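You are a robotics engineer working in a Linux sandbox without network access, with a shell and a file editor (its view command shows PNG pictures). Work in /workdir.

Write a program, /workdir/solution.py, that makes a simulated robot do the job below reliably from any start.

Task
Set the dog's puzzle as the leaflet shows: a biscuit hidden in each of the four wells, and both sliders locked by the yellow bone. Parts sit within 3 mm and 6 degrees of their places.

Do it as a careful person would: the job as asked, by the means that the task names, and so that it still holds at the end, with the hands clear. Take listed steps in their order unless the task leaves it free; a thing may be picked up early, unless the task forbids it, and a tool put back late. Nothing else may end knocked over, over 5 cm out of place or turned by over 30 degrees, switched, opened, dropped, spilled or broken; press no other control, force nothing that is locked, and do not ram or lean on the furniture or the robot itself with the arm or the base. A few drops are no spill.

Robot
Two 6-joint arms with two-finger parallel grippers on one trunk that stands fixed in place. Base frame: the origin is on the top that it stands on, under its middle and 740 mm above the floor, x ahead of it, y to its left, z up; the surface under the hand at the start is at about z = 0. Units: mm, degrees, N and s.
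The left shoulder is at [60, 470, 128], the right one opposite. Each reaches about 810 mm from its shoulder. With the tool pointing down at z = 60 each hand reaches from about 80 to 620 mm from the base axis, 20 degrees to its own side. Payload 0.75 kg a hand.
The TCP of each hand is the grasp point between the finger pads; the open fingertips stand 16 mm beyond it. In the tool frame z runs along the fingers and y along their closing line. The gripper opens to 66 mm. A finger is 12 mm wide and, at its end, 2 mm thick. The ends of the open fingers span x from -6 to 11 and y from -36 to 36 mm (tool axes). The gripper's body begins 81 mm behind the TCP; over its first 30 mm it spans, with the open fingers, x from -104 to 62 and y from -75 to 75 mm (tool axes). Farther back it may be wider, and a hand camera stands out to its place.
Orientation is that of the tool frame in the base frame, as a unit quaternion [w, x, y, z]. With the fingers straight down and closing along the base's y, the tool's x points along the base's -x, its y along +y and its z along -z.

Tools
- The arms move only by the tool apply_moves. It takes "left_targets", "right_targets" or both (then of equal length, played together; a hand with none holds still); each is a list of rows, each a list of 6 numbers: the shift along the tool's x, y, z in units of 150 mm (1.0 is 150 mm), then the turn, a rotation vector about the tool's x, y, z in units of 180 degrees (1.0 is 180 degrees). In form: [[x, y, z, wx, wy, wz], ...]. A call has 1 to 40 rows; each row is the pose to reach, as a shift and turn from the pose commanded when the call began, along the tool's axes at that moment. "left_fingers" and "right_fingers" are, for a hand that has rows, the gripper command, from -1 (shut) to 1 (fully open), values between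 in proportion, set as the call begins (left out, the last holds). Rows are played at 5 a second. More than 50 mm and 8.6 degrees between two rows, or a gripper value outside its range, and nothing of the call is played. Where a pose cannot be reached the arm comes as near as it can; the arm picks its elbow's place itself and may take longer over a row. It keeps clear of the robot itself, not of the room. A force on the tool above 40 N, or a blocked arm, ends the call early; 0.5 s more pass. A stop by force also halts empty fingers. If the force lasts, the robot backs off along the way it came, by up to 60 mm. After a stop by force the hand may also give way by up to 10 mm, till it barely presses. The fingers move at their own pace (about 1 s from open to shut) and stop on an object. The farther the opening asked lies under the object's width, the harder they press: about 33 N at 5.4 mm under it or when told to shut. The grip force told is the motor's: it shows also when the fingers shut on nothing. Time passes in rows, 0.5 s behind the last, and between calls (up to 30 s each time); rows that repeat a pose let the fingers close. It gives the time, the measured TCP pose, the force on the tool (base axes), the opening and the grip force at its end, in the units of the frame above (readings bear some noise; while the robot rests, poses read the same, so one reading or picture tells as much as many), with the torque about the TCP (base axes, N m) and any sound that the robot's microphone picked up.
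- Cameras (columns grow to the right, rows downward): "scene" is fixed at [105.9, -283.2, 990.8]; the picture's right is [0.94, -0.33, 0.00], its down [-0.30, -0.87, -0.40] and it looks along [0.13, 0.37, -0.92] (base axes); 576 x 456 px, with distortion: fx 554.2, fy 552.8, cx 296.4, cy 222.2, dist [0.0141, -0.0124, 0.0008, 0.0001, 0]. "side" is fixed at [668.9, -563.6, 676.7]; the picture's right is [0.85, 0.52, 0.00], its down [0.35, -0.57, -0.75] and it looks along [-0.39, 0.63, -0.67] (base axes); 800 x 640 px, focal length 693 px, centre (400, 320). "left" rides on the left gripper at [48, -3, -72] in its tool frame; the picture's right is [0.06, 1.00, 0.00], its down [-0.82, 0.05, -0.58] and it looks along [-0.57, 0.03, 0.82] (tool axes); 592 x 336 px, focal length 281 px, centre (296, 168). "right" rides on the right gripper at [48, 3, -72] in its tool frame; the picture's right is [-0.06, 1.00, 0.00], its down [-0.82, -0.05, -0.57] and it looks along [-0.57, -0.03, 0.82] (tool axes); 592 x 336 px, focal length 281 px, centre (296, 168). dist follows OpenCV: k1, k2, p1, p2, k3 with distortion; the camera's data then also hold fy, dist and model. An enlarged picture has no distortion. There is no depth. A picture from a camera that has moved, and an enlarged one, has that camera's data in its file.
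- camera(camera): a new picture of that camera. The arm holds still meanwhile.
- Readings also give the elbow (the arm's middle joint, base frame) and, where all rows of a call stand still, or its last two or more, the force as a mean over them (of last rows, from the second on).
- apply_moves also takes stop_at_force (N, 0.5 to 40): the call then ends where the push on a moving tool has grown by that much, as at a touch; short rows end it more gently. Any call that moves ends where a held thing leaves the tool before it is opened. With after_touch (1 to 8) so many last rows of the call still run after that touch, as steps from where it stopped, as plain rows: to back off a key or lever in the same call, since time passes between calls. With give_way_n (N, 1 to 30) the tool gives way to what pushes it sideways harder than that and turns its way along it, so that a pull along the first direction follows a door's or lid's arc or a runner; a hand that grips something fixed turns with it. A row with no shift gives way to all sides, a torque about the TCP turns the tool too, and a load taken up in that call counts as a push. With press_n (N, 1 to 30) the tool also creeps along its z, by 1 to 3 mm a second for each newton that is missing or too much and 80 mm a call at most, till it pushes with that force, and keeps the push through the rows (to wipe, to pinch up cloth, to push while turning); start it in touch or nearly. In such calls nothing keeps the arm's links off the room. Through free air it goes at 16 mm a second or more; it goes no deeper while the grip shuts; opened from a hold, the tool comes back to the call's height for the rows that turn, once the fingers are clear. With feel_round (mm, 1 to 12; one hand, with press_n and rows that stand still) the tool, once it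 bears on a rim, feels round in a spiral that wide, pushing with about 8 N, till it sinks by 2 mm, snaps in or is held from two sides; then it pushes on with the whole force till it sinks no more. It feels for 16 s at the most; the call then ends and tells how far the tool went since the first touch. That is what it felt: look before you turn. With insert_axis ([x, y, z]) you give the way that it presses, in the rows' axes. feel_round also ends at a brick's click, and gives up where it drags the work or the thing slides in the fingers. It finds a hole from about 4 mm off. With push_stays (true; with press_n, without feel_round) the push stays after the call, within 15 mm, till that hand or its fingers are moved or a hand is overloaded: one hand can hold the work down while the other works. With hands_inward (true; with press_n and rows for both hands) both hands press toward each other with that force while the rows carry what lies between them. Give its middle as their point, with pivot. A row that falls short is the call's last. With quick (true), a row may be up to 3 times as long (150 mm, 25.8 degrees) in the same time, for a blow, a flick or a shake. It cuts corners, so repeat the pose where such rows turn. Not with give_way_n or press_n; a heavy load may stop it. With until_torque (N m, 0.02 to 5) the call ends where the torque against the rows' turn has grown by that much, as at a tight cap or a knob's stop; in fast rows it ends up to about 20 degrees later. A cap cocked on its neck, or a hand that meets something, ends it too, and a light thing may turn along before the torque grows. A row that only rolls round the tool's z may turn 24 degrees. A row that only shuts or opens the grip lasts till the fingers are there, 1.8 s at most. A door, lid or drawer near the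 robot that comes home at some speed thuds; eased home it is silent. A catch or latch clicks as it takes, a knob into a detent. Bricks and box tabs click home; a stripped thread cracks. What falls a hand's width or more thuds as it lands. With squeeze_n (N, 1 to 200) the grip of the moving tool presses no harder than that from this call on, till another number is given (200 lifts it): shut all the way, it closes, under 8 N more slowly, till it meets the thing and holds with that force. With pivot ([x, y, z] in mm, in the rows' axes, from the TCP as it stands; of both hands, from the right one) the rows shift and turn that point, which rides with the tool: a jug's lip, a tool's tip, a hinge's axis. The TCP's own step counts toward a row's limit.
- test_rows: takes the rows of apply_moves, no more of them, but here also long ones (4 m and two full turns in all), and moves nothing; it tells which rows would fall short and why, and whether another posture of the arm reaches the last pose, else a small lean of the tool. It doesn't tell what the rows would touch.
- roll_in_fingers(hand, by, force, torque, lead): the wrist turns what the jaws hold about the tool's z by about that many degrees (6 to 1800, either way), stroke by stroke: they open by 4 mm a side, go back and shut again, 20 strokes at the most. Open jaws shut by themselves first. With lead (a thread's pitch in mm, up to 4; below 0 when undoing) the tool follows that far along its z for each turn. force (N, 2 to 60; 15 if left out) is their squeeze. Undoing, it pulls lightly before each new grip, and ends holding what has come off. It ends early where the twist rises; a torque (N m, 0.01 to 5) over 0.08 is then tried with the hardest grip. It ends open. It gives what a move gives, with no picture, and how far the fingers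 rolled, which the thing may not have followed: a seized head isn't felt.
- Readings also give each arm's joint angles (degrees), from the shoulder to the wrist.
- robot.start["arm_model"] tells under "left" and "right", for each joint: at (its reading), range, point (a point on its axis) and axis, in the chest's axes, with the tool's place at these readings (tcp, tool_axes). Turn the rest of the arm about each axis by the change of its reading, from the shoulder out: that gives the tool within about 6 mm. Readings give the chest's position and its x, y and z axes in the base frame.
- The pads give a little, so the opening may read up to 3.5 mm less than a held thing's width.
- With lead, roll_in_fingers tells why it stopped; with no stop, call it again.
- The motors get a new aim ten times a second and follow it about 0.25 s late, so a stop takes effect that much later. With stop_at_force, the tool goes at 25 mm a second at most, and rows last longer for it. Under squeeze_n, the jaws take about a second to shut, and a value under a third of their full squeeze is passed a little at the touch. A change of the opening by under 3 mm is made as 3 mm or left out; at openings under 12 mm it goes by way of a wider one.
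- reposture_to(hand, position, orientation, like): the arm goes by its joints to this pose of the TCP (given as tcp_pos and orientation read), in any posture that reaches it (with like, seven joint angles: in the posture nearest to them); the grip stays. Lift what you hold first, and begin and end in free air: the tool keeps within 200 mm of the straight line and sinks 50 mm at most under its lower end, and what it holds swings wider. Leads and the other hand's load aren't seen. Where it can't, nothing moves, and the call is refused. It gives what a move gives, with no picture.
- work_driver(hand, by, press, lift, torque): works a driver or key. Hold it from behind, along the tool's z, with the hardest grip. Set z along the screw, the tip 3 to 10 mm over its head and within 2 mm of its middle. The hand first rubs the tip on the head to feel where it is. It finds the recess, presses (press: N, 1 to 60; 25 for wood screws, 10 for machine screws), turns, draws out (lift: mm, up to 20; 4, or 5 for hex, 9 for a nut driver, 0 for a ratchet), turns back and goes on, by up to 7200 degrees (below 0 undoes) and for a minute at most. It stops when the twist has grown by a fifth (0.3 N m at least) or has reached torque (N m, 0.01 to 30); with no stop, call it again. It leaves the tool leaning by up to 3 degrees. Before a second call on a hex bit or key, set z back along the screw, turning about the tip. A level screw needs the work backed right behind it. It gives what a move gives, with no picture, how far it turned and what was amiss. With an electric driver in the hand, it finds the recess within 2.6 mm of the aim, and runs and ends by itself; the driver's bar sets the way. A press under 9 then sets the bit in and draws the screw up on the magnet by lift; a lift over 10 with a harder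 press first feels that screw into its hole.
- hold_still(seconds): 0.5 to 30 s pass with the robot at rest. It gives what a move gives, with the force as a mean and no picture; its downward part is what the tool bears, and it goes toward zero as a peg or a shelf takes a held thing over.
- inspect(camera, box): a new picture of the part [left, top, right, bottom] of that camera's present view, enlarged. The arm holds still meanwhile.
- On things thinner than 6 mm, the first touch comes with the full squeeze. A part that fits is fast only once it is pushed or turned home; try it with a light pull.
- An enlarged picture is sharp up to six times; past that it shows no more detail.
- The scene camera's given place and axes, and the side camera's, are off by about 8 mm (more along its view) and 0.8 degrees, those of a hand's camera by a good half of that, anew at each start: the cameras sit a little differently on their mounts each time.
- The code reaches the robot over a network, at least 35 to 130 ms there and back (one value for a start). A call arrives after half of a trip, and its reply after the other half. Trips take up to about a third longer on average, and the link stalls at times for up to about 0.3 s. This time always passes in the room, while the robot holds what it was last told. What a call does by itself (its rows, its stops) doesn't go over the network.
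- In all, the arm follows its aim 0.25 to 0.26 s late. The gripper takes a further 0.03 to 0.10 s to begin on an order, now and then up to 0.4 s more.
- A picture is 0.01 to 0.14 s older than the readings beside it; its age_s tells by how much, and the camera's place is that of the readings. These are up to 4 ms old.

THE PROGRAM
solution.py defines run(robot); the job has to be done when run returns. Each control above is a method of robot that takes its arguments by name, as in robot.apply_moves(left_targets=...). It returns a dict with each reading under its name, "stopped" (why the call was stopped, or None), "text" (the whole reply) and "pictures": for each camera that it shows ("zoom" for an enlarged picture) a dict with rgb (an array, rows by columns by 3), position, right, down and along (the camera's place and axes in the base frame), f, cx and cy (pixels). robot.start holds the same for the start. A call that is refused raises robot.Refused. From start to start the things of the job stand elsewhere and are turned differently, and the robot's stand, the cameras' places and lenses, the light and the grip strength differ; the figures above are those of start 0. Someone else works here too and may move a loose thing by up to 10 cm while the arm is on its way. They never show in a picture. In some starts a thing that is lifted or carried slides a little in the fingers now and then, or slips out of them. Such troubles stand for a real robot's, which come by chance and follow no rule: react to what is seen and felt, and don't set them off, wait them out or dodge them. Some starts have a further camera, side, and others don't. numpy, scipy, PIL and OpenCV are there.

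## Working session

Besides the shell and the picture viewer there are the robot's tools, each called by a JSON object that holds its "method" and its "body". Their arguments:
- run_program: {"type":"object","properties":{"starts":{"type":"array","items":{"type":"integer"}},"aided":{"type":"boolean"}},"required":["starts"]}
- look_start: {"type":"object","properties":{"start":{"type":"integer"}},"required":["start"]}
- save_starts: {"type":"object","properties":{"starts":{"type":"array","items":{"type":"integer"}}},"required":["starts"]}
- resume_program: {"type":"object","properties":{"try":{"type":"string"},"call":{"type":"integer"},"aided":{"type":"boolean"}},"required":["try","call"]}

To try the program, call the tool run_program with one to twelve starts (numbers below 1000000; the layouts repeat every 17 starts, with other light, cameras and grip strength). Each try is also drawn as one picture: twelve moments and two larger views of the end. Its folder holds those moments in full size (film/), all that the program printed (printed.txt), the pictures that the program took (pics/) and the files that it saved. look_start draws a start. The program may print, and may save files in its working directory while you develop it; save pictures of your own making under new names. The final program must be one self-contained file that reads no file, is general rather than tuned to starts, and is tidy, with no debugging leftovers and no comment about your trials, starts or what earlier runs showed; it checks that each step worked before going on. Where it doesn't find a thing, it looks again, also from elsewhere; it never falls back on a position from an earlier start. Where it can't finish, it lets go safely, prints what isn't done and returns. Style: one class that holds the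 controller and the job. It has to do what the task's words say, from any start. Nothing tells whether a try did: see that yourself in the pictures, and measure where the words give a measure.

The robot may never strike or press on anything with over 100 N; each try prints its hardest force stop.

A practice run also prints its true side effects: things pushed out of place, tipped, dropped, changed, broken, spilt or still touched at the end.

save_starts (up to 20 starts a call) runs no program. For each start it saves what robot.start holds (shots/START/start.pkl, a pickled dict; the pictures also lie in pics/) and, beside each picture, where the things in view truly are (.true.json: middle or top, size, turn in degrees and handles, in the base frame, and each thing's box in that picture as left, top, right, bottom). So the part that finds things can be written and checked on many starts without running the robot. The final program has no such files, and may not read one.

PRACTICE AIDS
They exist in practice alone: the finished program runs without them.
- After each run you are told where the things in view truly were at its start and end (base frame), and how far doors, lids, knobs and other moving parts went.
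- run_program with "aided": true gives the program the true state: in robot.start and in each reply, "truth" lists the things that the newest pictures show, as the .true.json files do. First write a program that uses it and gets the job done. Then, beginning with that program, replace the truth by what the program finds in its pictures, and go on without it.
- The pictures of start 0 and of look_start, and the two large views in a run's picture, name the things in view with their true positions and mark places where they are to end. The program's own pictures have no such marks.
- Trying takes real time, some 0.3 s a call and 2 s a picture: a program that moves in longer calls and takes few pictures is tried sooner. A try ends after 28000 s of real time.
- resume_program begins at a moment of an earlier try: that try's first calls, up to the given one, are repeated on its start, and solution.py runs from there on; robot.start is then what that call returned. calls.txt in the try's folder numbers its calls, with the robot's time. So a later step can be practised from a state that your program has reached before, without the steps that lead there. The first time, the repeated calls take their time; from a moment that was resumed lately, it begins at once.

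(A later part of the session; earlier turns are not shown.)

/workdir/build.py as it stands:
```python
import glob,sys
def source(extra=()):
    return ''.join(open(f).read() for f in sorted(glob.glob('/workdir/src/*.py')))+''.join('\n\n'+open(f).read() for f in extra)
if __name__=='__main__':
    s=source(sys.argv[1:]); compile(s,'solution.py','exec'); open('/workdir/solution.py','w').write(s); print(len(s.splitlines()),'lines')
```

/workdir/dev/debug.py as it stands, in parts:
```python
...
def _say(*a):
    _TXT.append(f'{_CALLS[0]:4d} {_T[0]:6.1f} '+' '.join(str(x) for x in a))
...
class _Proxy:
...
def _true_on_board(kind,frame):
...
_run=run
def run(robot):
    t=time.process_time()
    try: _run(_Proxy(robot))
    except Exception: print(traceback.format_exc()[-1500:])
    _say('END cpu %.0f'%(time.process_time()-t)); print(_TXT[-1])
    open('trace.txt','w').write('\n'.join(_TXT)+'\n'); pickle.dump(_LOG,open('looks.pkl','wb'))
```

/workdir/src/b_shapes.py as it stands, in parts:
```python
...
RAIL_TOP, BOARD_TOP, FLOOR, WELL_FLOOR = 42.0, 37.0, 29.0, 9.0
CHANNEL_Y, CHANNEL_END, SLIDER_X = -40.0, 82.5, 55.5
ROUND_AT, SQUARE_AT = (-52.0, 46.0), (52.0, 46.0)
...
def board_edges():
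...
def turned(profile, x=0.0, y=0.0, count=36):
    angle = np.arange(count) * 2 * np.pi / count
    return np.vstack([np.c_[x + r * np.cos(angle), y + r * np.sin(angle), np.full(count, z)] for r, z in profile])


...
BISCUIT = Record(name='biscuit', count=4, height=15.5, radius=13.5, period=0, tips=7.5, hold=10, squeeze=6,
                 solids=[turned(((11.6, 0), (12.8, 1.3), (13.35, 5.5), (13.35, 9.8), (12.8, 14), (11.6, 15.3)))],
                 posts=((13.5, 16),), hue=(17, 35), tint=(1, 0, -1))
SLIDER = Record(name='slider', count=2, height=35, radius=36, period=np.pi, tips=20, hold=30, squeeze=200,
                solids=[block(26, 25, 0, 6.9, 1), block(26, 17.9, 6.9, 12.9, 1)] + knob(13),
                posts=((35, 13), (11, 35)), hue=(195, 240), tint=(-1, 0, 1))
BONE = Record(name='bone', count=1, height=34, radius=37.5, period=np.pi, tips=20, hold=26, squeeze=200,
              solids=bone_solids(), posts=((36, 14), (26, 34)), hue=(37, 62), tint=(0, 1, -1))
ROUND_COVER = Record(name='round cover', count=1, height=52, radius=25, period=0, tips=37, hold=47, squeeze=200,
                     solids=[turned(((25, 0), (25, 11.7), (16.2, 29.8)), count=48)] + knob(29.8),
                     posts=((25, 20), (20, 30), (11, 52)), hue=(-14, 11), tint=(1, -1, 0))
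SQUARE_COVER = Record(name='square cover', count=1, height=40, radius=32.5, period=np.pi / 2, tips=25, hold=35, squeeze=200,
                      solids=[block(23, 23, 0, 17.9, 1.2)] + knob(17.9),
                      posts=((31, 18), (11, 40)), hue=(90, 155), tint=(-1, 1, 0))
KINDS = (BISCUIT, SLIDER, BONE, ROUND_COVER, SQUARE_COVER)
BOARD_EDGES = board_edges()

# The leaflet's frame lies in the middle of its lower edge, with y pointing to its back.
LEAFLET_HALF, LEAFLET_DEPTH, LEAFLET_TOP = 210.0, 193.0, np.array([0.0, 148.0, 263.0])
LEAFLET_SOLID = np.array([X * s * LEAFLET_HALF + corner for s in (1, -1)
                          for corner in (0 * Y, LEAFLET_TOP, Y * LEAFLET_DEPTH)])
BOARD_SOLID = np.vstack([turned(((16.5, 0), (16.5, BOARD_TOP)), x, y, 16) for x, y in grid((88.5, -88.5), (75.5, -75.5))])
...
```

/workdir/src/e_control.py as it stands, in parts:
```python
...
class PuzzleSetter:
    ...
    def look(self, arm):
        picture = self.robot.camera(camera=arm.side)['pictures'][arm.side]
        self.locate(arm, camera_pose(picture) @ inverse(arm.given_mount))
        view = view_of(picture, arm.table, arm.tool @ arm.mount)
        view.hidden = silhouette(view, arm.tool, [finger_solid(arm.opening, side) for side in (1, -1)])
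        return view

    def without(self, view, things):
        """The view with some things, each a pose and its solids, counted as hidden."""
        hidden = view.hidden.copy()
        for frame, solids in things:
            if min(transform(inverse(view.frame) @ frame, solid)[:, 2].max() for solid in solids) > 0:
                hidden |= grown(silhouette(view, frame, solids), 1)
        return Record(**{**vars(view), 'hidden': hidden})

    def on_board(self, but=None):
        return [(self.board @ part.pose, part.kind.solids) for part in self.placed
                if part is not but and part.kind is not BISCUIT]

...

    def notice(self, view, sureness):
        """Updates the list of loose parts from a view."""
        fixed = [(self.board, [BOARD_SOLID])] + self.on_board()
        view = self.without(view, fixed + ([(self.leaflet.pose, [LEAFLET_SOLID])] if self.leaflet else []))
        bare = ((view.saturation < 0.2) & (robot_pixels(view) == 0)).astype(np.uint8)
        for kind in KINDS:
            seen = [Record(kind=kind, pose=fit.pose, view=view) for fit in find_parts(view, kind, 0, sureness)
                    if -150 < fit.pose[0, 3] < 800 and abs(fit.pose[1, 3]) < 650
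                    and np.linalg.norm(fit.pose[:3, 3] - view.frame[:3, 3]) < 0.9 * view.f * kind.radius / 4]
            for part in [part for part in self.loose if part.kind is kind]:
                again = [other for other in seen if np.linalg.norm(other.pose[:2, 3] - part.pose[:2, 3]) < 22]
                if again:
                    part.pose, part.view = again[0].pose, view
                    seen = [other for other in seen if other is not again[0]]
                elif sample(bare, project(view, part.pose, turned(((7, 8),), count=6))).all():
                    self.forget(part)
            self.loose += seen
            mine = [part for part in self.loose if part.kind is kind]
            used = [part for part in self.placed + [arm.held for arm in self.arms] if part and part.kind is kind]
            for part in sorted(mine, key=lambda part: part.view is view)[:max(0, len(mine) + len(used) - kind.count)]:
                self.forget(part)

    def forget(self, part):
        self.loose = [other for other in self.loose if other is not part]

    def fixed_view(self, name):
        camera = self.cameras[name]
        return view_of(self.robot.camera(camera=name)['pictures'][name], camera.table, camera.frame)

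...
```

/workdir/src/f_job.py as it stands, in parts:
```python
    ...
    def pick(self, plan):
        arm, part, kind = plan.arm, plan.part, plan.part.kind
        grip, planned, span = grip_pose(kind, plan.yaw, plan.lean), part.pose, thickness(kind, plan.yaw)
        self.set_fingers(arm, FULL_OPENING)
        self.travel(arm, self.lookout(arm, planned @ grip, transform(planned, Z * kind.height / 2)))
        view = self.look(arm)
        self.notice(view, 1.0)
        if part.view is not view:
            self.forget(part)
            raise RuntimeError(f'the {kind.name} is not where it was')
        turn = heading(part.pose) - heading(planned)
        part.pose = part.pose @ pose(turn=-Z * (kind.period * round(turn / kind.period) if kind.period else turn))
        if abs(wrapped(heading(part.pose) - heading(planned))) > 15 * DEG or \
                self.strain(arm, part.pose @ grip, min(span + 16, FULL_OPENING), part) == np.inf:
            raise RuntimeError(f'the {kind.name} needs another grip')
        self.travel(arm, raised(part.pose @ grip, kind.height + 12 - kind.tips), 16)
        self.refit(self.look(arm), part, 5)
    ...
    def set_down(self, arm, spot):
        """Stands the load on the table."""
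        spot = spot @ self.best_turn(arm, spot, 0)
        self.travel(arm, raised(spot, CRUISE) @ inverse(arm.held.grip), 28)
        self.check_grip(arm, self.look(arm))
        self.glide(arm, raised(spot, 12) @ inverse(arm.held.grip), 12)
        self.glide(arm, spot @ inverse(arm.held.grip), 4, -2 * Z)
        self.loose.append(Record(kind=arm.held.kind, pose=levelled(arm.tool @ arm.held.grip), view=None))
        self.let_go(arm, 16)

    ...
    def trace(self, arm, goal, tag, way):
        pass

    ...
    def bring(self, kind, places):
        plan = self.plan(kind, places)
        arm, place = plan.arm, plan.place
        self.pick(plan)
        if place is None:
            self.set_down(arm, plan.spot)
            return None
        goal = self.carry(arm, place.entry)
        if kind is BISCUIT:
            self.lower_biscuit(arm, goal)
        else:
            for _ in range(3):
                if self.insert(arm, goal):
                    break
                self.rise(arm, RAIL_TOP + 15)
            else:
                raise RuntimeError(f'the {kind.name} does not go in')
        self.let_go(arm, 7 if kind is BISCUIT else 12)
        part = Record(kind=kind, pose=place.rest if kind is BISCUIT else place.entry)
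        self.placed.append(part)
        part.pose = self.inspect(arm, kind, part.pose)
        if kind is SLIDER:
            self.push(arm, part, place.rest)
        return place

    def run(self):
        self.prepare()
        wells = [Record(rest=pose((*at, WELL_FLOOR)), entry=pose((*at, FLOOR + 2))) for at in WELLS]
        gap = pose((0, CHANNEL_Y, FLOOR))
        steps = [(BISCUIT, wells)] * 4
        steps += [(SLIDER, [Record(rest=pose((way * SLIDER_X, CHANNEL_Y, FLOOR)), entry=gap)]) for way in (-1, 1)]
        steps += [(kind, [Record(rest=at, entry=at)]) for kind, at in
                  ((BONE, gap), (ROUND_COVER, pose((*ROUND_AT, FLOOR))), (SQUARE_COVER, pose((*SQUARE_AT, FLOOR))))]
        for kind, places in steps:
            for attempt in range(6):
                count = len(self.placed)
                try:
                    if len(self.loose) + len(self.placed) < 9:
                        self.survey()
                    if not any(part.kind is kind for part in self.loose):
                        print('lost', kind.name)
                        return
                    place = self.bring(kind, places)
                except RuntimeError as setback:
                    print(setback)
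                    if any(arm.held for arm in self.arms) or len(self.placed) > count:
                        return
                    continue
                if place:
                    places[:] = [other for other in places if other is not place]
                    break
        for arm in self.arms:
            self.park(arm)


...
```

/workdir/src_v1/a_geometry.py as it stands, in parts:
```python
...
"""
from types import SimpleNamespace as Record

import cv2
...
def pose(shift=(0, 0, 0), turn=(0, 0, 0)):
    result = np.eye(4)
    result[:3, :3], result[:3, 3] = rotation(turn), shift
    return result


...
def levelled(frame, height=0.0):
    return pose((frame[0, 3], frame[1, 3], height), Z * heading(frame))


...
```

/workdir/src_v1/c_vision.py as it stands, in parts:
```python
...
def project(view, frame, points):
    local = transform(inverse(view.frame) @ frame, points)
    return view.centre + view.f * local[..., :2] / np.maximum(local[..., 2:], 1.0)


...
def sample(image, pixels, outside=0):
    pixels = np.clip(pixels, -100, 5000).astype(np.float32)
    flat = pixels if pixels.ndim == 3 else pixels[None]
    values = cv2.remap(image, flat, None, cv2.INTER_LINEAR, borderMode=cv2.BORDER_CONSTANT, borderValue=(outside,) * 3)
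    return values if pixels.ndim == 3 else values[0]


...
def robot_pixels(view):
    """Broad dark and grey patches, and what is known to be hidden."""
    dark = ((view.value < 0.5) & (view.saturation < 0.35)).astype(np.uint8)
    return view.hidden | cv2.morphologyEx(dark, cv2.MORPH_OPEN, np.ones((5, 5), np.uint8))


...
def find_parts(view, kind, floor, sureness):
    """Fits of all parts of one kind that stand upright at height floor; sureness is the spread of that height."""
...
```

{"method": "run_program", "body": {"starts": [0,1,2], "aided": true}}

```text
start 0: the program ran to its end; ended at 859 s after 351 calls; force stops 0; side effects: none; picture: runs/010_start0/film.png
truly, at the start (base frame, mm): dog puzzle board middle [356.0, 23.0, 21.0], turned -84.0 degrees; dog biscuit middle [188.0, 38.0, 8.0], turned -76.0 degrees; dog biscuit middle [165.0, 224.0, 8.0], turned 82.0 degrees; dog biscuit middle [162.0, 106.0, 8.0], turned 42.0 degrees; dog biscuit middle [262.0, 236.0, 8.0], turned 154.0 degrees; blue slider middle [369.0, 212.0, 18.0], turned 172.0 degrees; blue slider middle [378.0, -181.0, 18.0], turned -9.0 degrees; yellow bone block middle [193.0, -121.0, 17.0], turned 39.0 degrees; red round cover middle [471.0, -257.0, 26.0], turned 173.0 degrees; green square cover middle [506.0, 126.0, 20.0], turned -180.0 degrees; leaflet middle [645.0, 67.0, 133.0], turned -90.0 degrees
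truly, at the end (base frame, mm): dog puzzle board middle [356.0, 23.0, 21.0], turned -84.0 degrees; dog biscuit middle [188.0, 38.0, 8.0], turned -76.0 degrees; dog biscuit middle [165.0, 224.0, 8.0], turned 82.0 degrees; dog biscuit middle [162.0, 106.0, 8.0], turned 42.0 degrees; dog biscuit middle [262.0, 236.0, 8.0], turned 154.0 degrees; blue slider middle [369.0, 212.0, 18.0], turned 172.0 degrees; blue slider middle [378.0, -181.0, 18.0], turned -9.0 degrees; yellow bone block middle [193.0, -121.0, 17.0], turned 39.0 degrees; red round cover middle [471.0, -257.0, 26.0], turned 173.0 degrees; green square cover middle [506.0, 126.0, 20.0], turned -180.0 degrees
the biscuit is not where it was
the biscuit is not where it was
the biscuit is not where it was
the biscuit is not where it was
the biscuit is not where it was
the biscuit is not where it was
the biscuit is not where it was
the biscuit is not where it was
the biscuit is not where it was
the biscuit is not where it was
the biscuit is not where it was
the biscuit is not where it was
the biscuit is not where it was
the biscuit is not where it was
the biscuit is not where it was
the biscuit is not where it was
the biscuit is not where it was
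the biscuit is not where it was
the biscuit is not where it was
the biscuit is not where it was
the biscuit is not where it was
the biscuit is not where it was
the biscuit is not where it was
the biscuit is not where it was
the slider is not where it was
the slider is not where it was
the slider is not where it was
the slider is not where it was
the slider is not where it was
the slider is not where it was
the slider is not where it was
the slider is not where it was
the slider is not where it was
the slider is not where it was
the slider is not where it was
the slider is not where it was
the bone is not where it was
the bone is not where it was
the bone is not where it was
the bone is not where it was
the bone is not where it was
the bone is not where it was
the round cover is not where it was
the round cover is not where it was
the round cover is not where it was
the round cover is not where it was
the round cover is not where it was
the round cover is not where it was
the square cover is not where it was
the square cover is not where it was
the square cover is not where it was
the square cover is not where it was
the square cover is not where it was
the square cover is not where it was
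 351  859.1 END cpu 179

start 1: the program ran to its end; ended at 853 s after 353 calls; force stops 0; side effects: none; picture: runs/010_start1/film.png
truly, at the start (base frame, mm): dog puzzle board middle [352.0, 49.0, 21.0], turned 12.0 degrees; dog biscuit middle [307.0, -190.0, 8.0], turned 6.0 degrees; dog biscuit middle [252.0, -252.0, 8.0], turned -2.0 degrees; dog biscuit middle [-2.0, -146.0, 8.0], turned 12.0 degrees; dog biscuit middle [4.0, -205.0, 8.0], turned 139.0 degrees; blue slider middle [108.0, -156.0, 18.0], turned 151.0 degrees; blue slider middle [82.0, 304.0, 18.0], turned 2.0 degrees; yellow bone block middle [198.0, 274.0, 17.0], turned 86.0 degrees; red round cover middle [151.0, 90.0, 26.0], turned 155.0 degrees; green square cover middle [378.0, -196.0, 20.0], turned -8.0 degrees
truly, at the end (base frame, mm): dog puzzle board middle [352.0, 49.0, 21.0], turned 12.0 degrees; dog biscuit middle [307.0, -190.0, 8.0], turned 6.0 degrees; dog biscuit middle [252.0, -252.0, 8.0], turned -2.0 degrees; dog biscuit middle [-2.0, -146.0, 8.0], turned 12.0 degrees; dog biscuit middle [4.0, -205.0, 8.0], turned 139.0 degrees; blue slider middle [108.0, -156.0, 18.0], turned 151.0 degrees; blue slider middle [82.0, 304.0, 18.0], turned 2.0 degrees; yellow bone block middle [198.0, 274.0, 17.0], turned 86.0 degrees; red round cover middle [151.0, 90.0, 26.0], turned 155.0 degrees; green square cover middle [366.0, -287.0, 20.0], turned -7.0 degrees
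the biscuit is not where it was
the biscuit is not where it was
the biscuit is not where it was
the biscuit is not where it was
the biscuit is not where it was
the biscuit is not where it was
the biscuit is not where it was
the biscuit is not where it was
the biscuit is not where it was
the biscuit is not where it was
the biscuit is not where it was
the biscuit is not where it was
the biscuit is not where it was
the biscuit is not where it was
the biscuit is not where it was
the biscuit is not where it was
the biscuit is not where it was
the biscuit is not where it was
the biscuit is not where it was
the biscuit is not where it was
the biscuit is not where it was
the biscuit is not where it was
the biscuit is not where it was
the biscuit is not where it was
the slider is not where it was
the slider is not where it was
the slider is not where it was
the slider is not where it was
the slider is not where it was
the slider is not where it was
the slider is not where it was
the slider is not where it was
the slider is not where it was
the slider is not where it was
the slider is not where it was
the slider is not where it was
the bone is not where it was
the bone is not where it was
the bone is not where it was
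the bone is not where it was
the bone is not where it was
the bone is not where it was
the round cover is not where it was
the round cover is not where it was
the round cover is not where it was
the round cover is not where it was
the round cover is not where it was
the round cover is not where it was
the square cover is not where it was
the square cover is not where it was
the square cover is not where it was
the square cover is not where it was
the square cover is not where it was
the square cover is not where it was
 353  852.5 END cpu 193

start 2: the program ran to its end; ended at 932 s after 351 calls; force stops 0; side effects: none; picture: runs/010_start2/film.png
truly, at the start (base frame, mm): dog puzzle board middle [350.0, 9.0, 21.0], turned 170.0 degrees; dog biscuit middle [374.0, -197.0, 8.0], turned -108.0 degrees; dog biscuit middle [214.0, -271.0, 8.0], turned 128.0 degrees; dog biscuit middle [157.0, -223.0, 8.0], turned 46.0 degrees; dog biscuit middle [4.0, -251.0, 8.0], turned 93.0 degrees; blue slider middle [47.0, -135.0, 18.0], turned -99.0 degrees; blue slider middle [-5.0, 225.0, 18.0], turned -141.0 degrees; yellow bone block middle [352.0, 239.0, 17.0], turned -126.0 degrees; red round cover middle [135.0, -29.0, 26.0], turned 115.0 degrees; green square cover middle [219.0, -164.0, 20.0], turned 78.0 degrees
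truly, at the end (base frame, mm): dog puzzle board middle [350.0, 9.0, 21.0], turned 170.0 degrees; dog biscuit middle [374.0, -197.0, 8.0], turned -108.0 degrees; dog biscuit middle [214.0, -271.0, 8.0], turned 128.0 degrees; dog biscuit middle [157.0, -223.0, 8.0], turned 46.0 degrees; dog biscuit middle [4.0, -251.0, 8.0], turned 93.0 degrees; blue slider middle [47.0, -135.0, 18.0], turned -99.0 degrees; blue slider middle [-5.0, 225.0, 18.0], turned -141.0 degrees; yellow bone block middle [352.0, 239.0, 17.0], turned -126.0 degrees; red round cover middle [135.0, -29.0, 26.0], turned 115.0 degrees; green square cover middle [219.0, -164.0, 20.0], turned 78.0 degrees
the biscuit is not where it was
the biscuit is not where it was
the biscuit is not where it was
the biscuit is not where it was
the biscuit is not where it was
the biscuit is not where it was
the biscuit is not where it was
the biscuit is not where it was
the biscuit is not where it was
the biscuit is not where it was
the biscuit is not where it was
the biscuit is not where it was
the biscuit is not where it was
the biscuit is not where it was
the biscuit is not where it was
the biscuit is not where it was
the biscuit is not where it was
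the biscuit is not where it was
the biscuit is not where it was
the biscuit is not where it was
the biscuit is not where it was
the biscuit is not where it was
the biscuit is not where it was
the biscuit is not where it was
the slider is not where it was
the slider is not where it was
the slider is not where it was
the slider is not where it was
the slider is not where it was
the slider is not where it was
the slider is not where it was
the slider is not where it was
the slider is not where it was
the slider is not where it was
the slider is not where it was
the slider is not where it was
the bone is not where it was
the bone is not where it was
the bone is not where it was
the bone is not where it was
the bone is not where it was
the bone is not where it was
the round cover is not where it was
the round cover is not where it was
the round cover is not where it was
the round cover is not where it was
the round cover is not where it was
the round cover is not where it was
the square cover is not where it was
the square cover is not where it was
the square cover is not where it was
the square cover is not where it was
the square cover is not where it was
the square cover is not where it was
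 351  932.2 END cpu 191
```

```bash
cd /workdir && python3 - <<'E'
p='src/e_control.py'; s=open(p).read()
a=s.index("    def notice(self"); b=s.index("    def forget(self")
s=s[:a]+'''    def notice(self, view, sureness):
        """Updates the list of loose parts from a view; gives those that it shows."""
        fixed = [(self.board, [BOARD_SOLID])] + self.on_board()
        view = self.without(view, fixed + ([(self.leaflet.pose, [LEAFLET_SOLID])] if self.leaflet else []))
        bare = ((view.saturation < 0.2) & (robot_pixels(view) == 0)).astype(np.uint8)
        shown = []
        for kind in KINDS:
            known = [part for part in self.loose if part.kind is kind]
            for fit in find_parts(view, kind, 0, sureness):
                place = fit.pose[:3, 3]
                if -150 < place[0] < 800 and abs(place[1]) < 650 and \\
                        np.linalg.norm(place - view.frame[:3, 3]) < 0.22 * view.f * kind.radius:
                    part = next((part for part in known if np.linalg.norm(part.pose[:2, 3] - place[:2]) < 22), None)
                    if part is None:
                        part = Part(kind, fit.pose)
                        self.loose.append(part)
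                    part.pose = fit.pose
                    shown.append(part)
            for part in known:
                if part not in shown and sample(bare, project(view, part.pose, turned(((7, 8),), count=6))).all():
                    self.forget(part)
            mine = [part for part in self.loose if part.kind is kind]
            used = [part for part in self.placed + [arm.held for arm in self.arms] if part and part.kind is kind]
            for part in sorted(mine, key=shown.__contains__)[:max(0, len(mine) + len(used) - kind.count)]:
                self.forget(part)
        return shown

'''+s[b:]
open(p,'w').write(s)
p='src/a_geometry.py'; s=open(p).read()
s=s.replace("from types import SimpleNamespace as Record\n","from dataclasses import make_dataclass\nfrom types import SimpleNamespace as Record\n")
open(p,'w').write(s)
p='src/b_shapes.py'; s=open(p).read()
s=s.replace("BOARD_EDGES = board_edges()\n","BOARD_EDGES = board_edges()\nPart = make_dataclass('Part', ['kind', 'pose'], eq=False)\n")
open(p,'w').write(s)
p='src/f_job.py'; s=open(p).read()
s=s.replace("""        view = self.look(arm)
        self.notice(view, 1.0)
        if part.view is not view:
""","""        if part not in self.notice(self.look(arm), 1.0):
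""")
s=s.replace("Record(kind=arm.held.kind, pose=levelled(arm.tool @ arm.held.grip), view=None)","Part(arm.held.kind, levelled(arm.tool @ arm.held.grip))")
s=s.replace("Record(kind=kind, pose=place.rest if kind is BISCUIT else place.entry)","Part(kind, place.rest if kind is BISCUIT else place.entry)")
s=s.replace("""                    places[:] = [other for other in places if other is not place]
                    break
""","""                    places[:] = [other for other in places if other is not place]
                    break
            else:
                return
""")
open(p,'w').write(s)
E
python3 build.py dev/debug.py; python3 dev/ov.py 010_start0 31 >/dev/null 2>&1; grep -v '^ *[0-9]* *[0-9.]* *glide' runs/010_start0/trace.txt | sed -n 1,24p | cut -c1-200
```

```text
1447 lines
   1    3.5       travel 36 miss [-1.2 2.2 4.5] low 252 stretch 0.64
   5    9.4       travel 36 miss [-1.6 1.0 3.5] low 251 stretch 0.64
   9   12.9       travel 36 miss [0.6 0.2 -1.9] low 245 stretch 0.64
  10   14.1       travel 36 miss [0.6 -2.1 -2.8] low 244 stretch 0.64
  12   14.1 SURVEY board [370.7 13.4 -85.0] leaflet [563.0 54.0 -91.0 1.2] ['bi[204 33]', 'sl[392 -189]', 'bi[280 230]', 'bi[184 219]', 'bi[179 101]', 'sl[388 205]', 'bo[207 -127]', 'ro[484 -266]', 's
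  13   23.4       travel 36 miss [-3.8 -0.5 -5.3] low 146 stretch 0.92
  15   27.1       travel 36 miss [-1.7 0.8 -8.5] low 180 stretch 0.84
  17   30.7       travel 36 miss [-1.7 -1.7 0.9] low 151 stretch 0.92
  19   35.6       travel 36 miss [-0.8 0.4 9.3] low 256 stretch 0.64
  20   40.1       travel 36 miss [-1.8 -0.2 -2.3] low 150 stretch 0.93
  22   43.7       travel 36 miss [-1.2 -0.4 -10.0] low 178 stretch 0.90
  24   47.7       travel 36 miss [0.9 0.9 1.6] low 156 stretch 0.92
  25   47.7 CAL left [-1.4 -0.1 0.2 1.3 1.0 -0.1] [0.8 -0.2 -0.1 0.3 0.1 0.0]
  25   47.7 CAL right [-2.2 0.1 0.0 3.8 -3.0 1.2] [-0.1 0.4 0.1 0.0 -0.1 -0.0]
  26   54.6       travel 36 miss [-1.9 -0.8 9.6] low 257 stretch 0.64
  28   54.6 SURVEY board [358.3 26.0 -83.4] leaflet [554.0 72.0 -89.0 1.2] ['bi[191 40]', 'sl[385 -176]', 'bi[164 108]', 'bo[199 -119]', 'ro[480 -250]', 'bi[166 226]', 'bi[262 240]', 'sl[370 218]', 's
  28   54.6 PLAN biscuit left [262 240] -> [-56 -40]  yaw 195 lean 0 cost 1.3
  30   66.2       travel 36 miss [-3.7 2.2 -1.4] low 80 stretch 0.59
  31   66.2 SETBACK in pick : the biscuit is not where it was
  32   73.6       travel 36 miss [2.4 3.8 2.7] low 250 stretch 0.64
  34   73.6 SURVEY board [358.3 26.0 -83.4] leaflet [554.0 72.0 -89.0 1.2] ['bi[191 40]', 'sl[385 -176]', 'bi[164 108]', 'bo[199 -119]', 'ro[480 -250]', 'bi[166 226]', 'sl[370 218]', 'sq[509 134]', 'b
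  34   73.6 PLAN biscuit left [262 240] -> [-56 -40]  yaw 195 lean 0 cost 1.3
  36   84.8       travel 36 miss [-4.7 1.7 -1.0] low 80 stretch 0.59
  37   84.8 SETBACK in pick : the biscuit is not where it was
```

{"method": "run_program", "body": {"starts": [0], "aided": true}}

```text
start 0: the program ran to its end; ended at 503 s after 333 calls; force stops 0; side effects: none; picture: runs/011_start0/film.png
truly, at the start (base frame, mm): dog puzzle board middle [356.0, 23.0, 21.0], turned -84.0 degrees; dog biscuit middle [188.0, 38.0, 8.0], turned -76.0 degrees; dog biscuit middle [165.0, 224.0, 8.0], turned 82.0 degrees; dog biscuit middle [162.0, 106.0, 8.0], turned 42.0 degrees; dog biscuit middle [262.0, 236.0, 8.0], turned 154.0 degrees; blue slider middle [369.0, 212.0, 18.0], turned 172.0 degrees; blue slider middle [378.0, -181.0, 18.0], turned -9.0 degrees; yellow bone block middle [193.0, -121.0, 17.0], turned 39.0 degrees; red round cover middle [471.0, -257.0, 26.0], turned 173.0 degrees; green square cover middle [506.0, 126.0, 20.0], turned -180.0 degrees; leaflet middle [645.0, 67.0, 133.0], turned -90.0 degrees
truly, at the end (base frame, mm): dog puzzle board middle [354.0, 17.0, 21.0], turned -83.0 degrees; dog biscuit middle [320.0, -43.0, 17.0], turned -130.0 degrees; dog biscuit middle [394.0, 74.0, 17.0], turned 112.0 degrees; dog biscuit middle [408.0, -29.0, 17.0], turned 19.0 degrees; dog biscuit middle [309.0, 69.0, 17.0], turned 140.0 degrees; blue slider middle [308.0, 69.0, 47.0], turned 97.0 degrees; blue slider middle [320.0, -43.0, 47.0], turned 97.0 degrees; yellow bone block middle [313.0, 12.0, 46.0], turned 97.0 degrees; red round cover middle [393.0, 74.0, 55.0], turned -164.0 degrees; green square cover middle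 [405.0, -28.0, 49.0], turned -173.0 degrees
 333  503.0 END cpu 15
```

```bash
cd /workdir && grep 'PLAN\|INSPECT\|stage\|SETB\|picked\|settle False\|board False' runs/011_start0/trace.txt | cut -c1-170
```

```text
  28   54.2 PLAN biscuit left [261 239] -> [-56 -40]  yaw 195 lean 0 cost 1.3
  42   78.0   picked span 25.2 grip err [-1.3 -0.4 -0.1 0.6 -0.0 0.5]
  54   93.2   INSPECT biscuit share 0.93 n 51 [-0.3 -0.5 -3.4 -1.7 -1.5 -0.0] true [0.1 0.6 0.0] tilt 0 yaw 0
  54   93.2 PLAN biscuit left [164 223] -> [-52 46]  yaw 285 lean 10 cost 1.8
  67  110.4   picked span 25.5 grip err [-0.7 3.0 0.0 0.8 0.2 -0.2]
  79  126.7   INSPECT biscuit share 0.86 n 44 [1.9 1.1 -2.8 -2.8 -0.1 0.0] true [1.5 -0.5 0.0] tilt 0 yaw 0
  79  126.7 PLAN biscuit right [192 35] -> [56 -40]  yaw 75 lean 10 cost 1.9
  96  151.5   picked span 25.5 grip err [0.4 -0.4 0.0 0.2 -0.2 -0.2]
 108  166.7   INSPECT biscuit share 0.90 n 38 [0.5 -1.1 2.1 -2.4 -0.3 -0.0] true [0.4 -2.1 0.0] tilt 0 yaw -0
 108  166.7 PLAN biscuit right [164 108] -> [52 46]  yaw 75 lean 20 cost 5.3
 122  188.0   picked span 25.5 grip err [0.2 -0.8 -0.2 0.3 0.1 -0.3]
 134  204.0   INSPECT biscuit share 0.77 n 30 [0.6 3.2 0.8 -0.3 -1.3 0.0] true [2.3 1.6 0.0] tilt 0 yaw 0
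 134  204.0 PLAN slider left [371 217] -> [-56 -40]  yaw 195 lean 10 cost 1.7
 148  222.8   picked span 17.8 grip err [2.1 0.5 1.8 -0.2 -0.4 -1.0]
 155  234.5     stage at [-1.0 -0.0 2.5] rot [6.8 0.3 -0.1] way [-0.0 -1.0 -0.0] lead [-0.2 0.7 -0.7 -0.2 -0.2 -0.1]
 156  235.8     stage at [-1.8 -1.1 2.6] rot [6.8 0.3 0.1] way [-0.0 -1.0 -0.0] lead [0.4 -1.5 -0.2 -0.2 -0.2 0.2]
 157  237.0     stage at [-1.9 -1.1 2.7] rot [7.2 0.2 0.1] way [-0.0 -1.0 -0.0] lead [0.2 -1.1 -0.4 0.2 -0.5 -0.0]
 158  240.4     stage at [-0.1 -1.4 -0.3] rot [0.2 0.1 0.1] way [-0.0 -1.0 -0.0] lead [-0.3 0.8 -1.3 0.1 -0.1 -0.5]
 163  246.4   INSPECT slider share 0.97 n 145 [0.4 -0.4 0.2 -0.9 -0.4 0.1] true [0.7 -1.3 0.5] tilt 0 yaw 0
 179  271.4     settle False 8 calls miss [0.0 -1.4 3.3] [-1.3 -0.8 0.3]
 184  277.8   INSPECT slider share 0.91 n 127 [-0.9 -1.4 0.2 -0.3 1.0 0.1] true [-0.1 -1.4 0.5] tilt 0 yaw 0
 184  277.8 PLAN slider right [386 -176] -> [56 -40]  yaw 135 lean 20 cost 3.1
 196  295.6   picked span 19.2 grip err [0.5 0.4 -0.3 -0.1 -0.3 0.0]
 211  314.5     stage at [-1.3 1.5 5.7] rot [6.4 0.4 -0.8] way [-0.0 -1.0 -0.0] lead [0.1 0.6 -1.0 0.3 -0.5 -0.0]
 212  315.7     stage at [-0.1 -1.6 3.6] rot [6.7 -0.1 -0.1] way [-0.0 -1.0 -0.0] lead [-0.2 -1.8 0.3 0.3 -0.7 -0.2]
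 213  316.9     stage at [0.2 -1.3 3.6] rot [6.7 0.0 -0.5] way [-0.0 -1.0 -0.0] lead [-0.2 -1.6 0.3 0.2 -1.0 -0.7]
 214  320.6     stage at [0.3 -1.2 0.6] rot [-0.3 0.1 -0.4] way [-0.0 -1.0 -0.0] lead [0.1 0.7 -0.9 -0.1 -0.2 0.0]
 219  325.7   INSPECT slider share 0.93 n 96 [-0.1 1.7 -2.3 1.2 -0.8 -1.5] true [0.7 -1.3 0.5] tilt 0 yaw -1
 231  347.1   INSPECT slider share 0.86 n 106 [2.0 -0.6 1.5 0.8 -1.8 -0.5] true [0.5 -1.1 0.5] tilt 0 yaw 0
 231  347.1 PLAN bone right [200 -128] -> [0 -40]  yaw 0 lean 20 cost 3.6
 243  361.1   picked span 11.9 grip err [0.7 -0.5 1.6 -0.1 -0.2 0.0]
 250  373.8     stage at [-1.1 4.6 7.7] rot [5.0 4.4 0.2] way [1.0 -1.0 0.0] lead [0.2 0.2 0.0 -0.2 -0.8 0.5]
 251  375.2     stage at [0.0 3.8 7.6] rot [5.4 4.9 1.1] way [1.0 -1.0 0.0] lead [0.5 -1.3 0.5 0.1 -0.5 -0.5]
 252  376.5     stage at [-0.2 4.1 7.7] rot [5.5 5.0 0.1] way [1.0 -1.0 0.0] lead [0.5 -0.7 0.3 -0.3 -0.4 -0.4]
 253  377.9     stage at [0.6 3.3 7.5] rot [6.2 5.5 0.1] way [1.0 -1.0 0.0] lead [-0.3 -0.8 0.4 -0.2 0.2 -0.8]
 254  379.3     stage at [0.8 3.2 7.4] rot [6.3 5.4 0.1] way [1.0 -1.0 0.0] lead [-0.2 0.8 0.4 -0.6 0.6 -0.7]
 255  383.7     stage at [0.7 3.1 6.4] rot [1.6 0.4 0.1] way [1.0 -1.0 0.0] lead [0.4 1.4 -0.9 0.3 0.5 -0.6]
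 264  393.7     stage at [-1.2 1.8 7.7] rot [4.6 4.0 0.5] way [1.0 -1.0 0.0] lead [-0.0 0.1 -0.2 -0.1 -1.1 0.1]
 265  395.1     stage at [0.1 -0.5 8.3] rot [4.7 4.6 0.2] way [1.0 -1.0 0.0] lead [0.6 -1.9 -0.1 0.1 -0.6 0.7]
 266  396.4     stage at [-0.1 -0.1 6.6] rot [4.8 4.6 0.2] way [1.0 -1.0 0.0] lead [0.5 0.4 -0.1 -0.1 -0.7 0.8]
 267  397.8     stage at [1.6 -0.8 6.3] rot [5.2 4.8 0.3] way [1.0 -1.0 0.0] lead [0.5 -1.9 0.4 -0.1 -0.8 0.2]
 268  399.1     stage at [1.2 -1.3 3.9] rot [5.0 4.9 0.2] way [1.0 -1.0 0.0] lead [0.5 0.3 0.1 0.2 -0.7 -0.1]
 269  403.1     stage at [2.0 -2.3 0.2] rot [0.2 -0.5 0.5] way [1.0 -1.0 0.0] lead [0.3 0.5 -1.2 -0.1 -0.1 0.0]
 274  408.2   INSPECT bone share 0.78 n 121 [1.2 -0.0 1.0 1.4 -0.1 -0.0] true [-0.0 -1.3 0.0] tilt 0 yaw 0
 274  408.2 PLAN round cover right [482 -256] -> [-52 46]  yaw 30 lean 30 cost 7.8
 285  420.2   picked span 18.9 grip err [0.2 -0.5 0.9 -0.2 0.1 -0.4]
 293  433.4     board False [0.0 0.0 -0.1 0.0 -0.1 0.0]
 294  435.2     stage at [-1.8 -0.8 3.3] rot [4.2 5.2 -0.4] way [0.7 -0.7 0.0] lead [-0.1 0.7 -1.6 -0.1 0.2 -0.0]
 295  436.7     stage at [0.8 -2.4 4.1] rot [4.6 5.5 -0.2] way [0.7 -0.7 0.0] lead [-0.1 -0.9 -0.5 0.2 0.1 0.0]
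 296  437.9     stage at [1.0 -2.4 4.2] rot [4.6 5.3 -0.3] way [0.7 -0.7 0.0] lead [-0.1 0.7 -1.0 0.0 -0.0 0.2]
 297  442.9     stage at [0.1 -1.7 1.4] rot [-0.2 0.3 -0.3] way [0.7 -0.7 0.0] lead [0.1 0.8 -1.1 -0.4 -0.0 0.5]
 302  448.7   INSPECT round cover share 0.96 n 94 [-1.4 1.2 -2.2 -2.1 -2.0 0.0] true [0.2 -0.3 0.0] tilt 0 yaw -0
 302  448.7 PLAN square cover left [509 134] -> [52 46]  yaw 300 lean 30 cost 4.8
 316  468.9   picked span 19.2 grip err [-0.7 1.5 -0.2 0.5 -0.3 -0.2]
 322  482.4     board False [0.0 0.0 0.3 -0.1 -0.1 -0.0]
 323  484.1     stage at [1.8 3.6 6.8] rot [5.4 -4.4 -0.7] way [-1.0 -1.0 0.0] lead [-0.1 1.0 -1.1 0.2 -0.4 -0.3]
 324  485.8     stage at [-2.3 -2.7 6.2] rot [5.0 -4.8 -0.5] way [-1.0 -1.0 0.0] lead [0.1 -1.8 -0.2 -0.6 -0.3 0.7]
 325  487.0     stage at [-2.0 -2.5 4.5] rot [5.0 -4.8 -0.5] way [-1.0 -1.0 0.0] lead [0.1 0.9 -0.2 -0.6 -0.4 0.7]
 326  491.2     stage at [-1.5 -2.2 -0.1] rot [-0.0 -0.1 -0.2] way [-1.0 -1.0 0.0] lead [-0.2 1.1 -1.5 0.3 0.5 -0.6]
 331  497.0   INSPECT square cover share 1.00 n 89 [0.6 0.2 -1.4 -0.4 0.6 0.1] true [-1.1 -0.9 0.0] tilt 0 yaw 0
```

View /workdir/runs/011_start0/film.png

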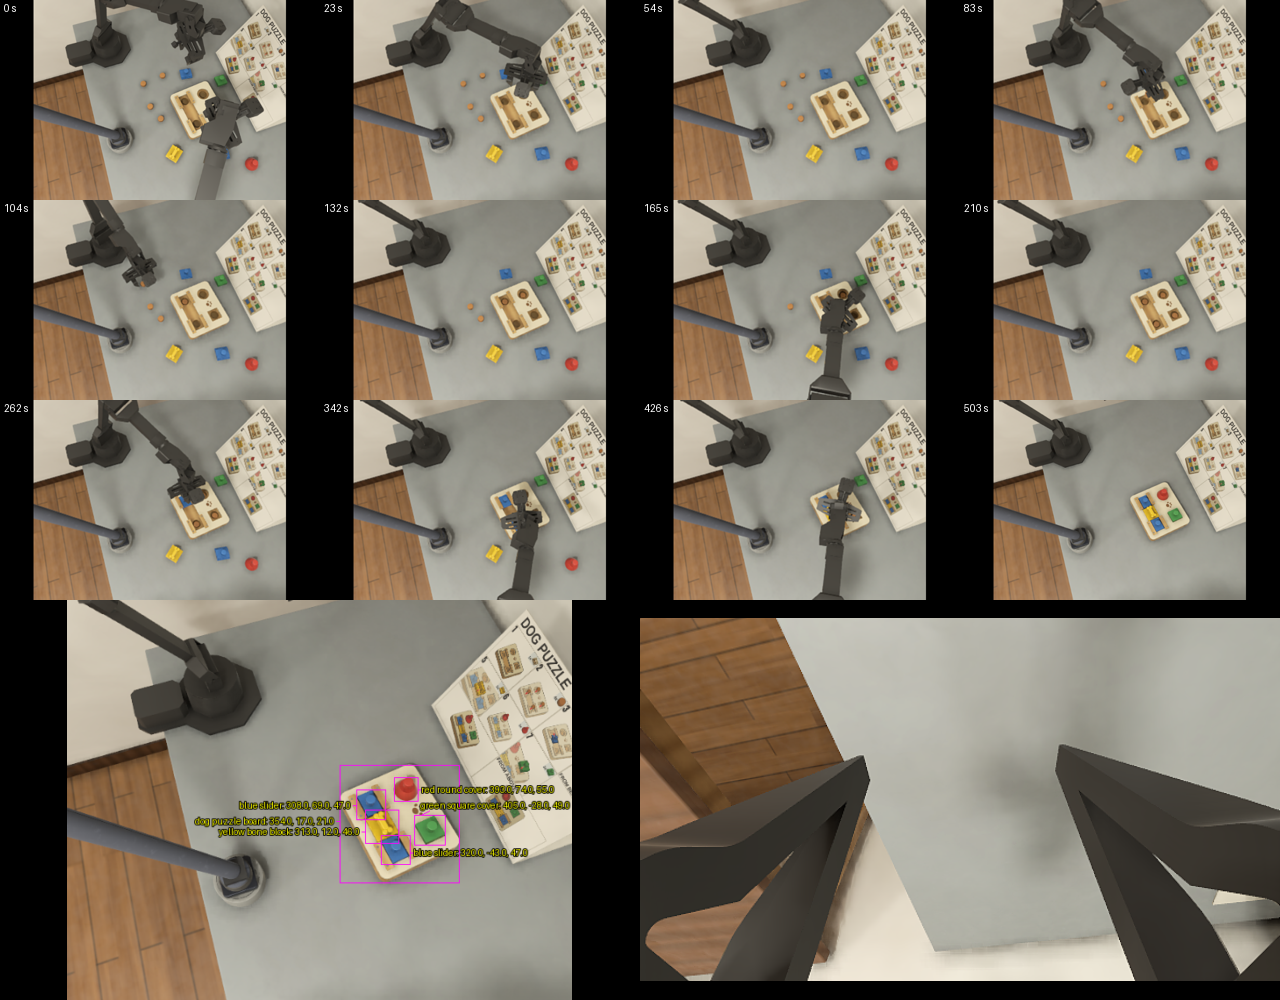

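```bash
cd /workdir && python3 - <<'E'
p='/workdir/dev/debug.py'; s=open(p).read()
s=s.replace("""    try: _run(_Proxy(robot))
    except Exception: print(traceback.format_exc()[-1500:])
""","""    proxy=_Proxy(robot)
    try: _run(proxy)
    except Exception: print(traceback.format_exc()[-1500:])
    if _TRUTH[0]:
        proxy.camera(camera='scene')
        want=[(SLIDER,(-SLIDER_X,CHANNEL_Y)),(SLIDER,(SLIDER_X,CHANNEL_Y)),(BONE,(0,CHANNEL_Y)),(ROUND_COVER,ROUND_AT),(SQUARE_COVER,SQUARE_AT)]
        _say('FINAL',' | '.join(k.name[:2]+str(_true_on_board(k,pose((*a,FLOOR)))) for k,a in want))
""")
open(p,'w').write(s)
E
cat > dev/summ.py <<'E'
import sys,glob,re
for d in sorted(glob.glob(f'/workdir/runs/{sys.argv[1]}_start*'),key=lambda d:int(d.split('start')[-1])):
    if len(sys.argv)>2 and d.split('start')[-1] not in sys.argv[2:]: continue
    L=open(d+'/trace.txt').read().splitlines(); print('==',d.split('/')[-1],L[-1])
    for l in L:
        keep=any(k in l for k in ('SETBACK','STOPPED','FINAL','RELAY','NOTE'))
        if 'grip change' in l:
            v=[float(x) for x in re.search(r'\[(.*)\]',l).group(1).split()]
            keep=max(map(abs,v[:3]))>1.8 or max(map(abs,v[3:]))>3
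        if 'PLAN' in l: cur=l.split('PLAN')[1][:28]
        if keep: print(l[:260],'<'+cur+'>' if 'FINAL' not in l and 'cur' in dir() else '')
E
python3 build.py dev/debug.py
```

```text
1452 lines
```

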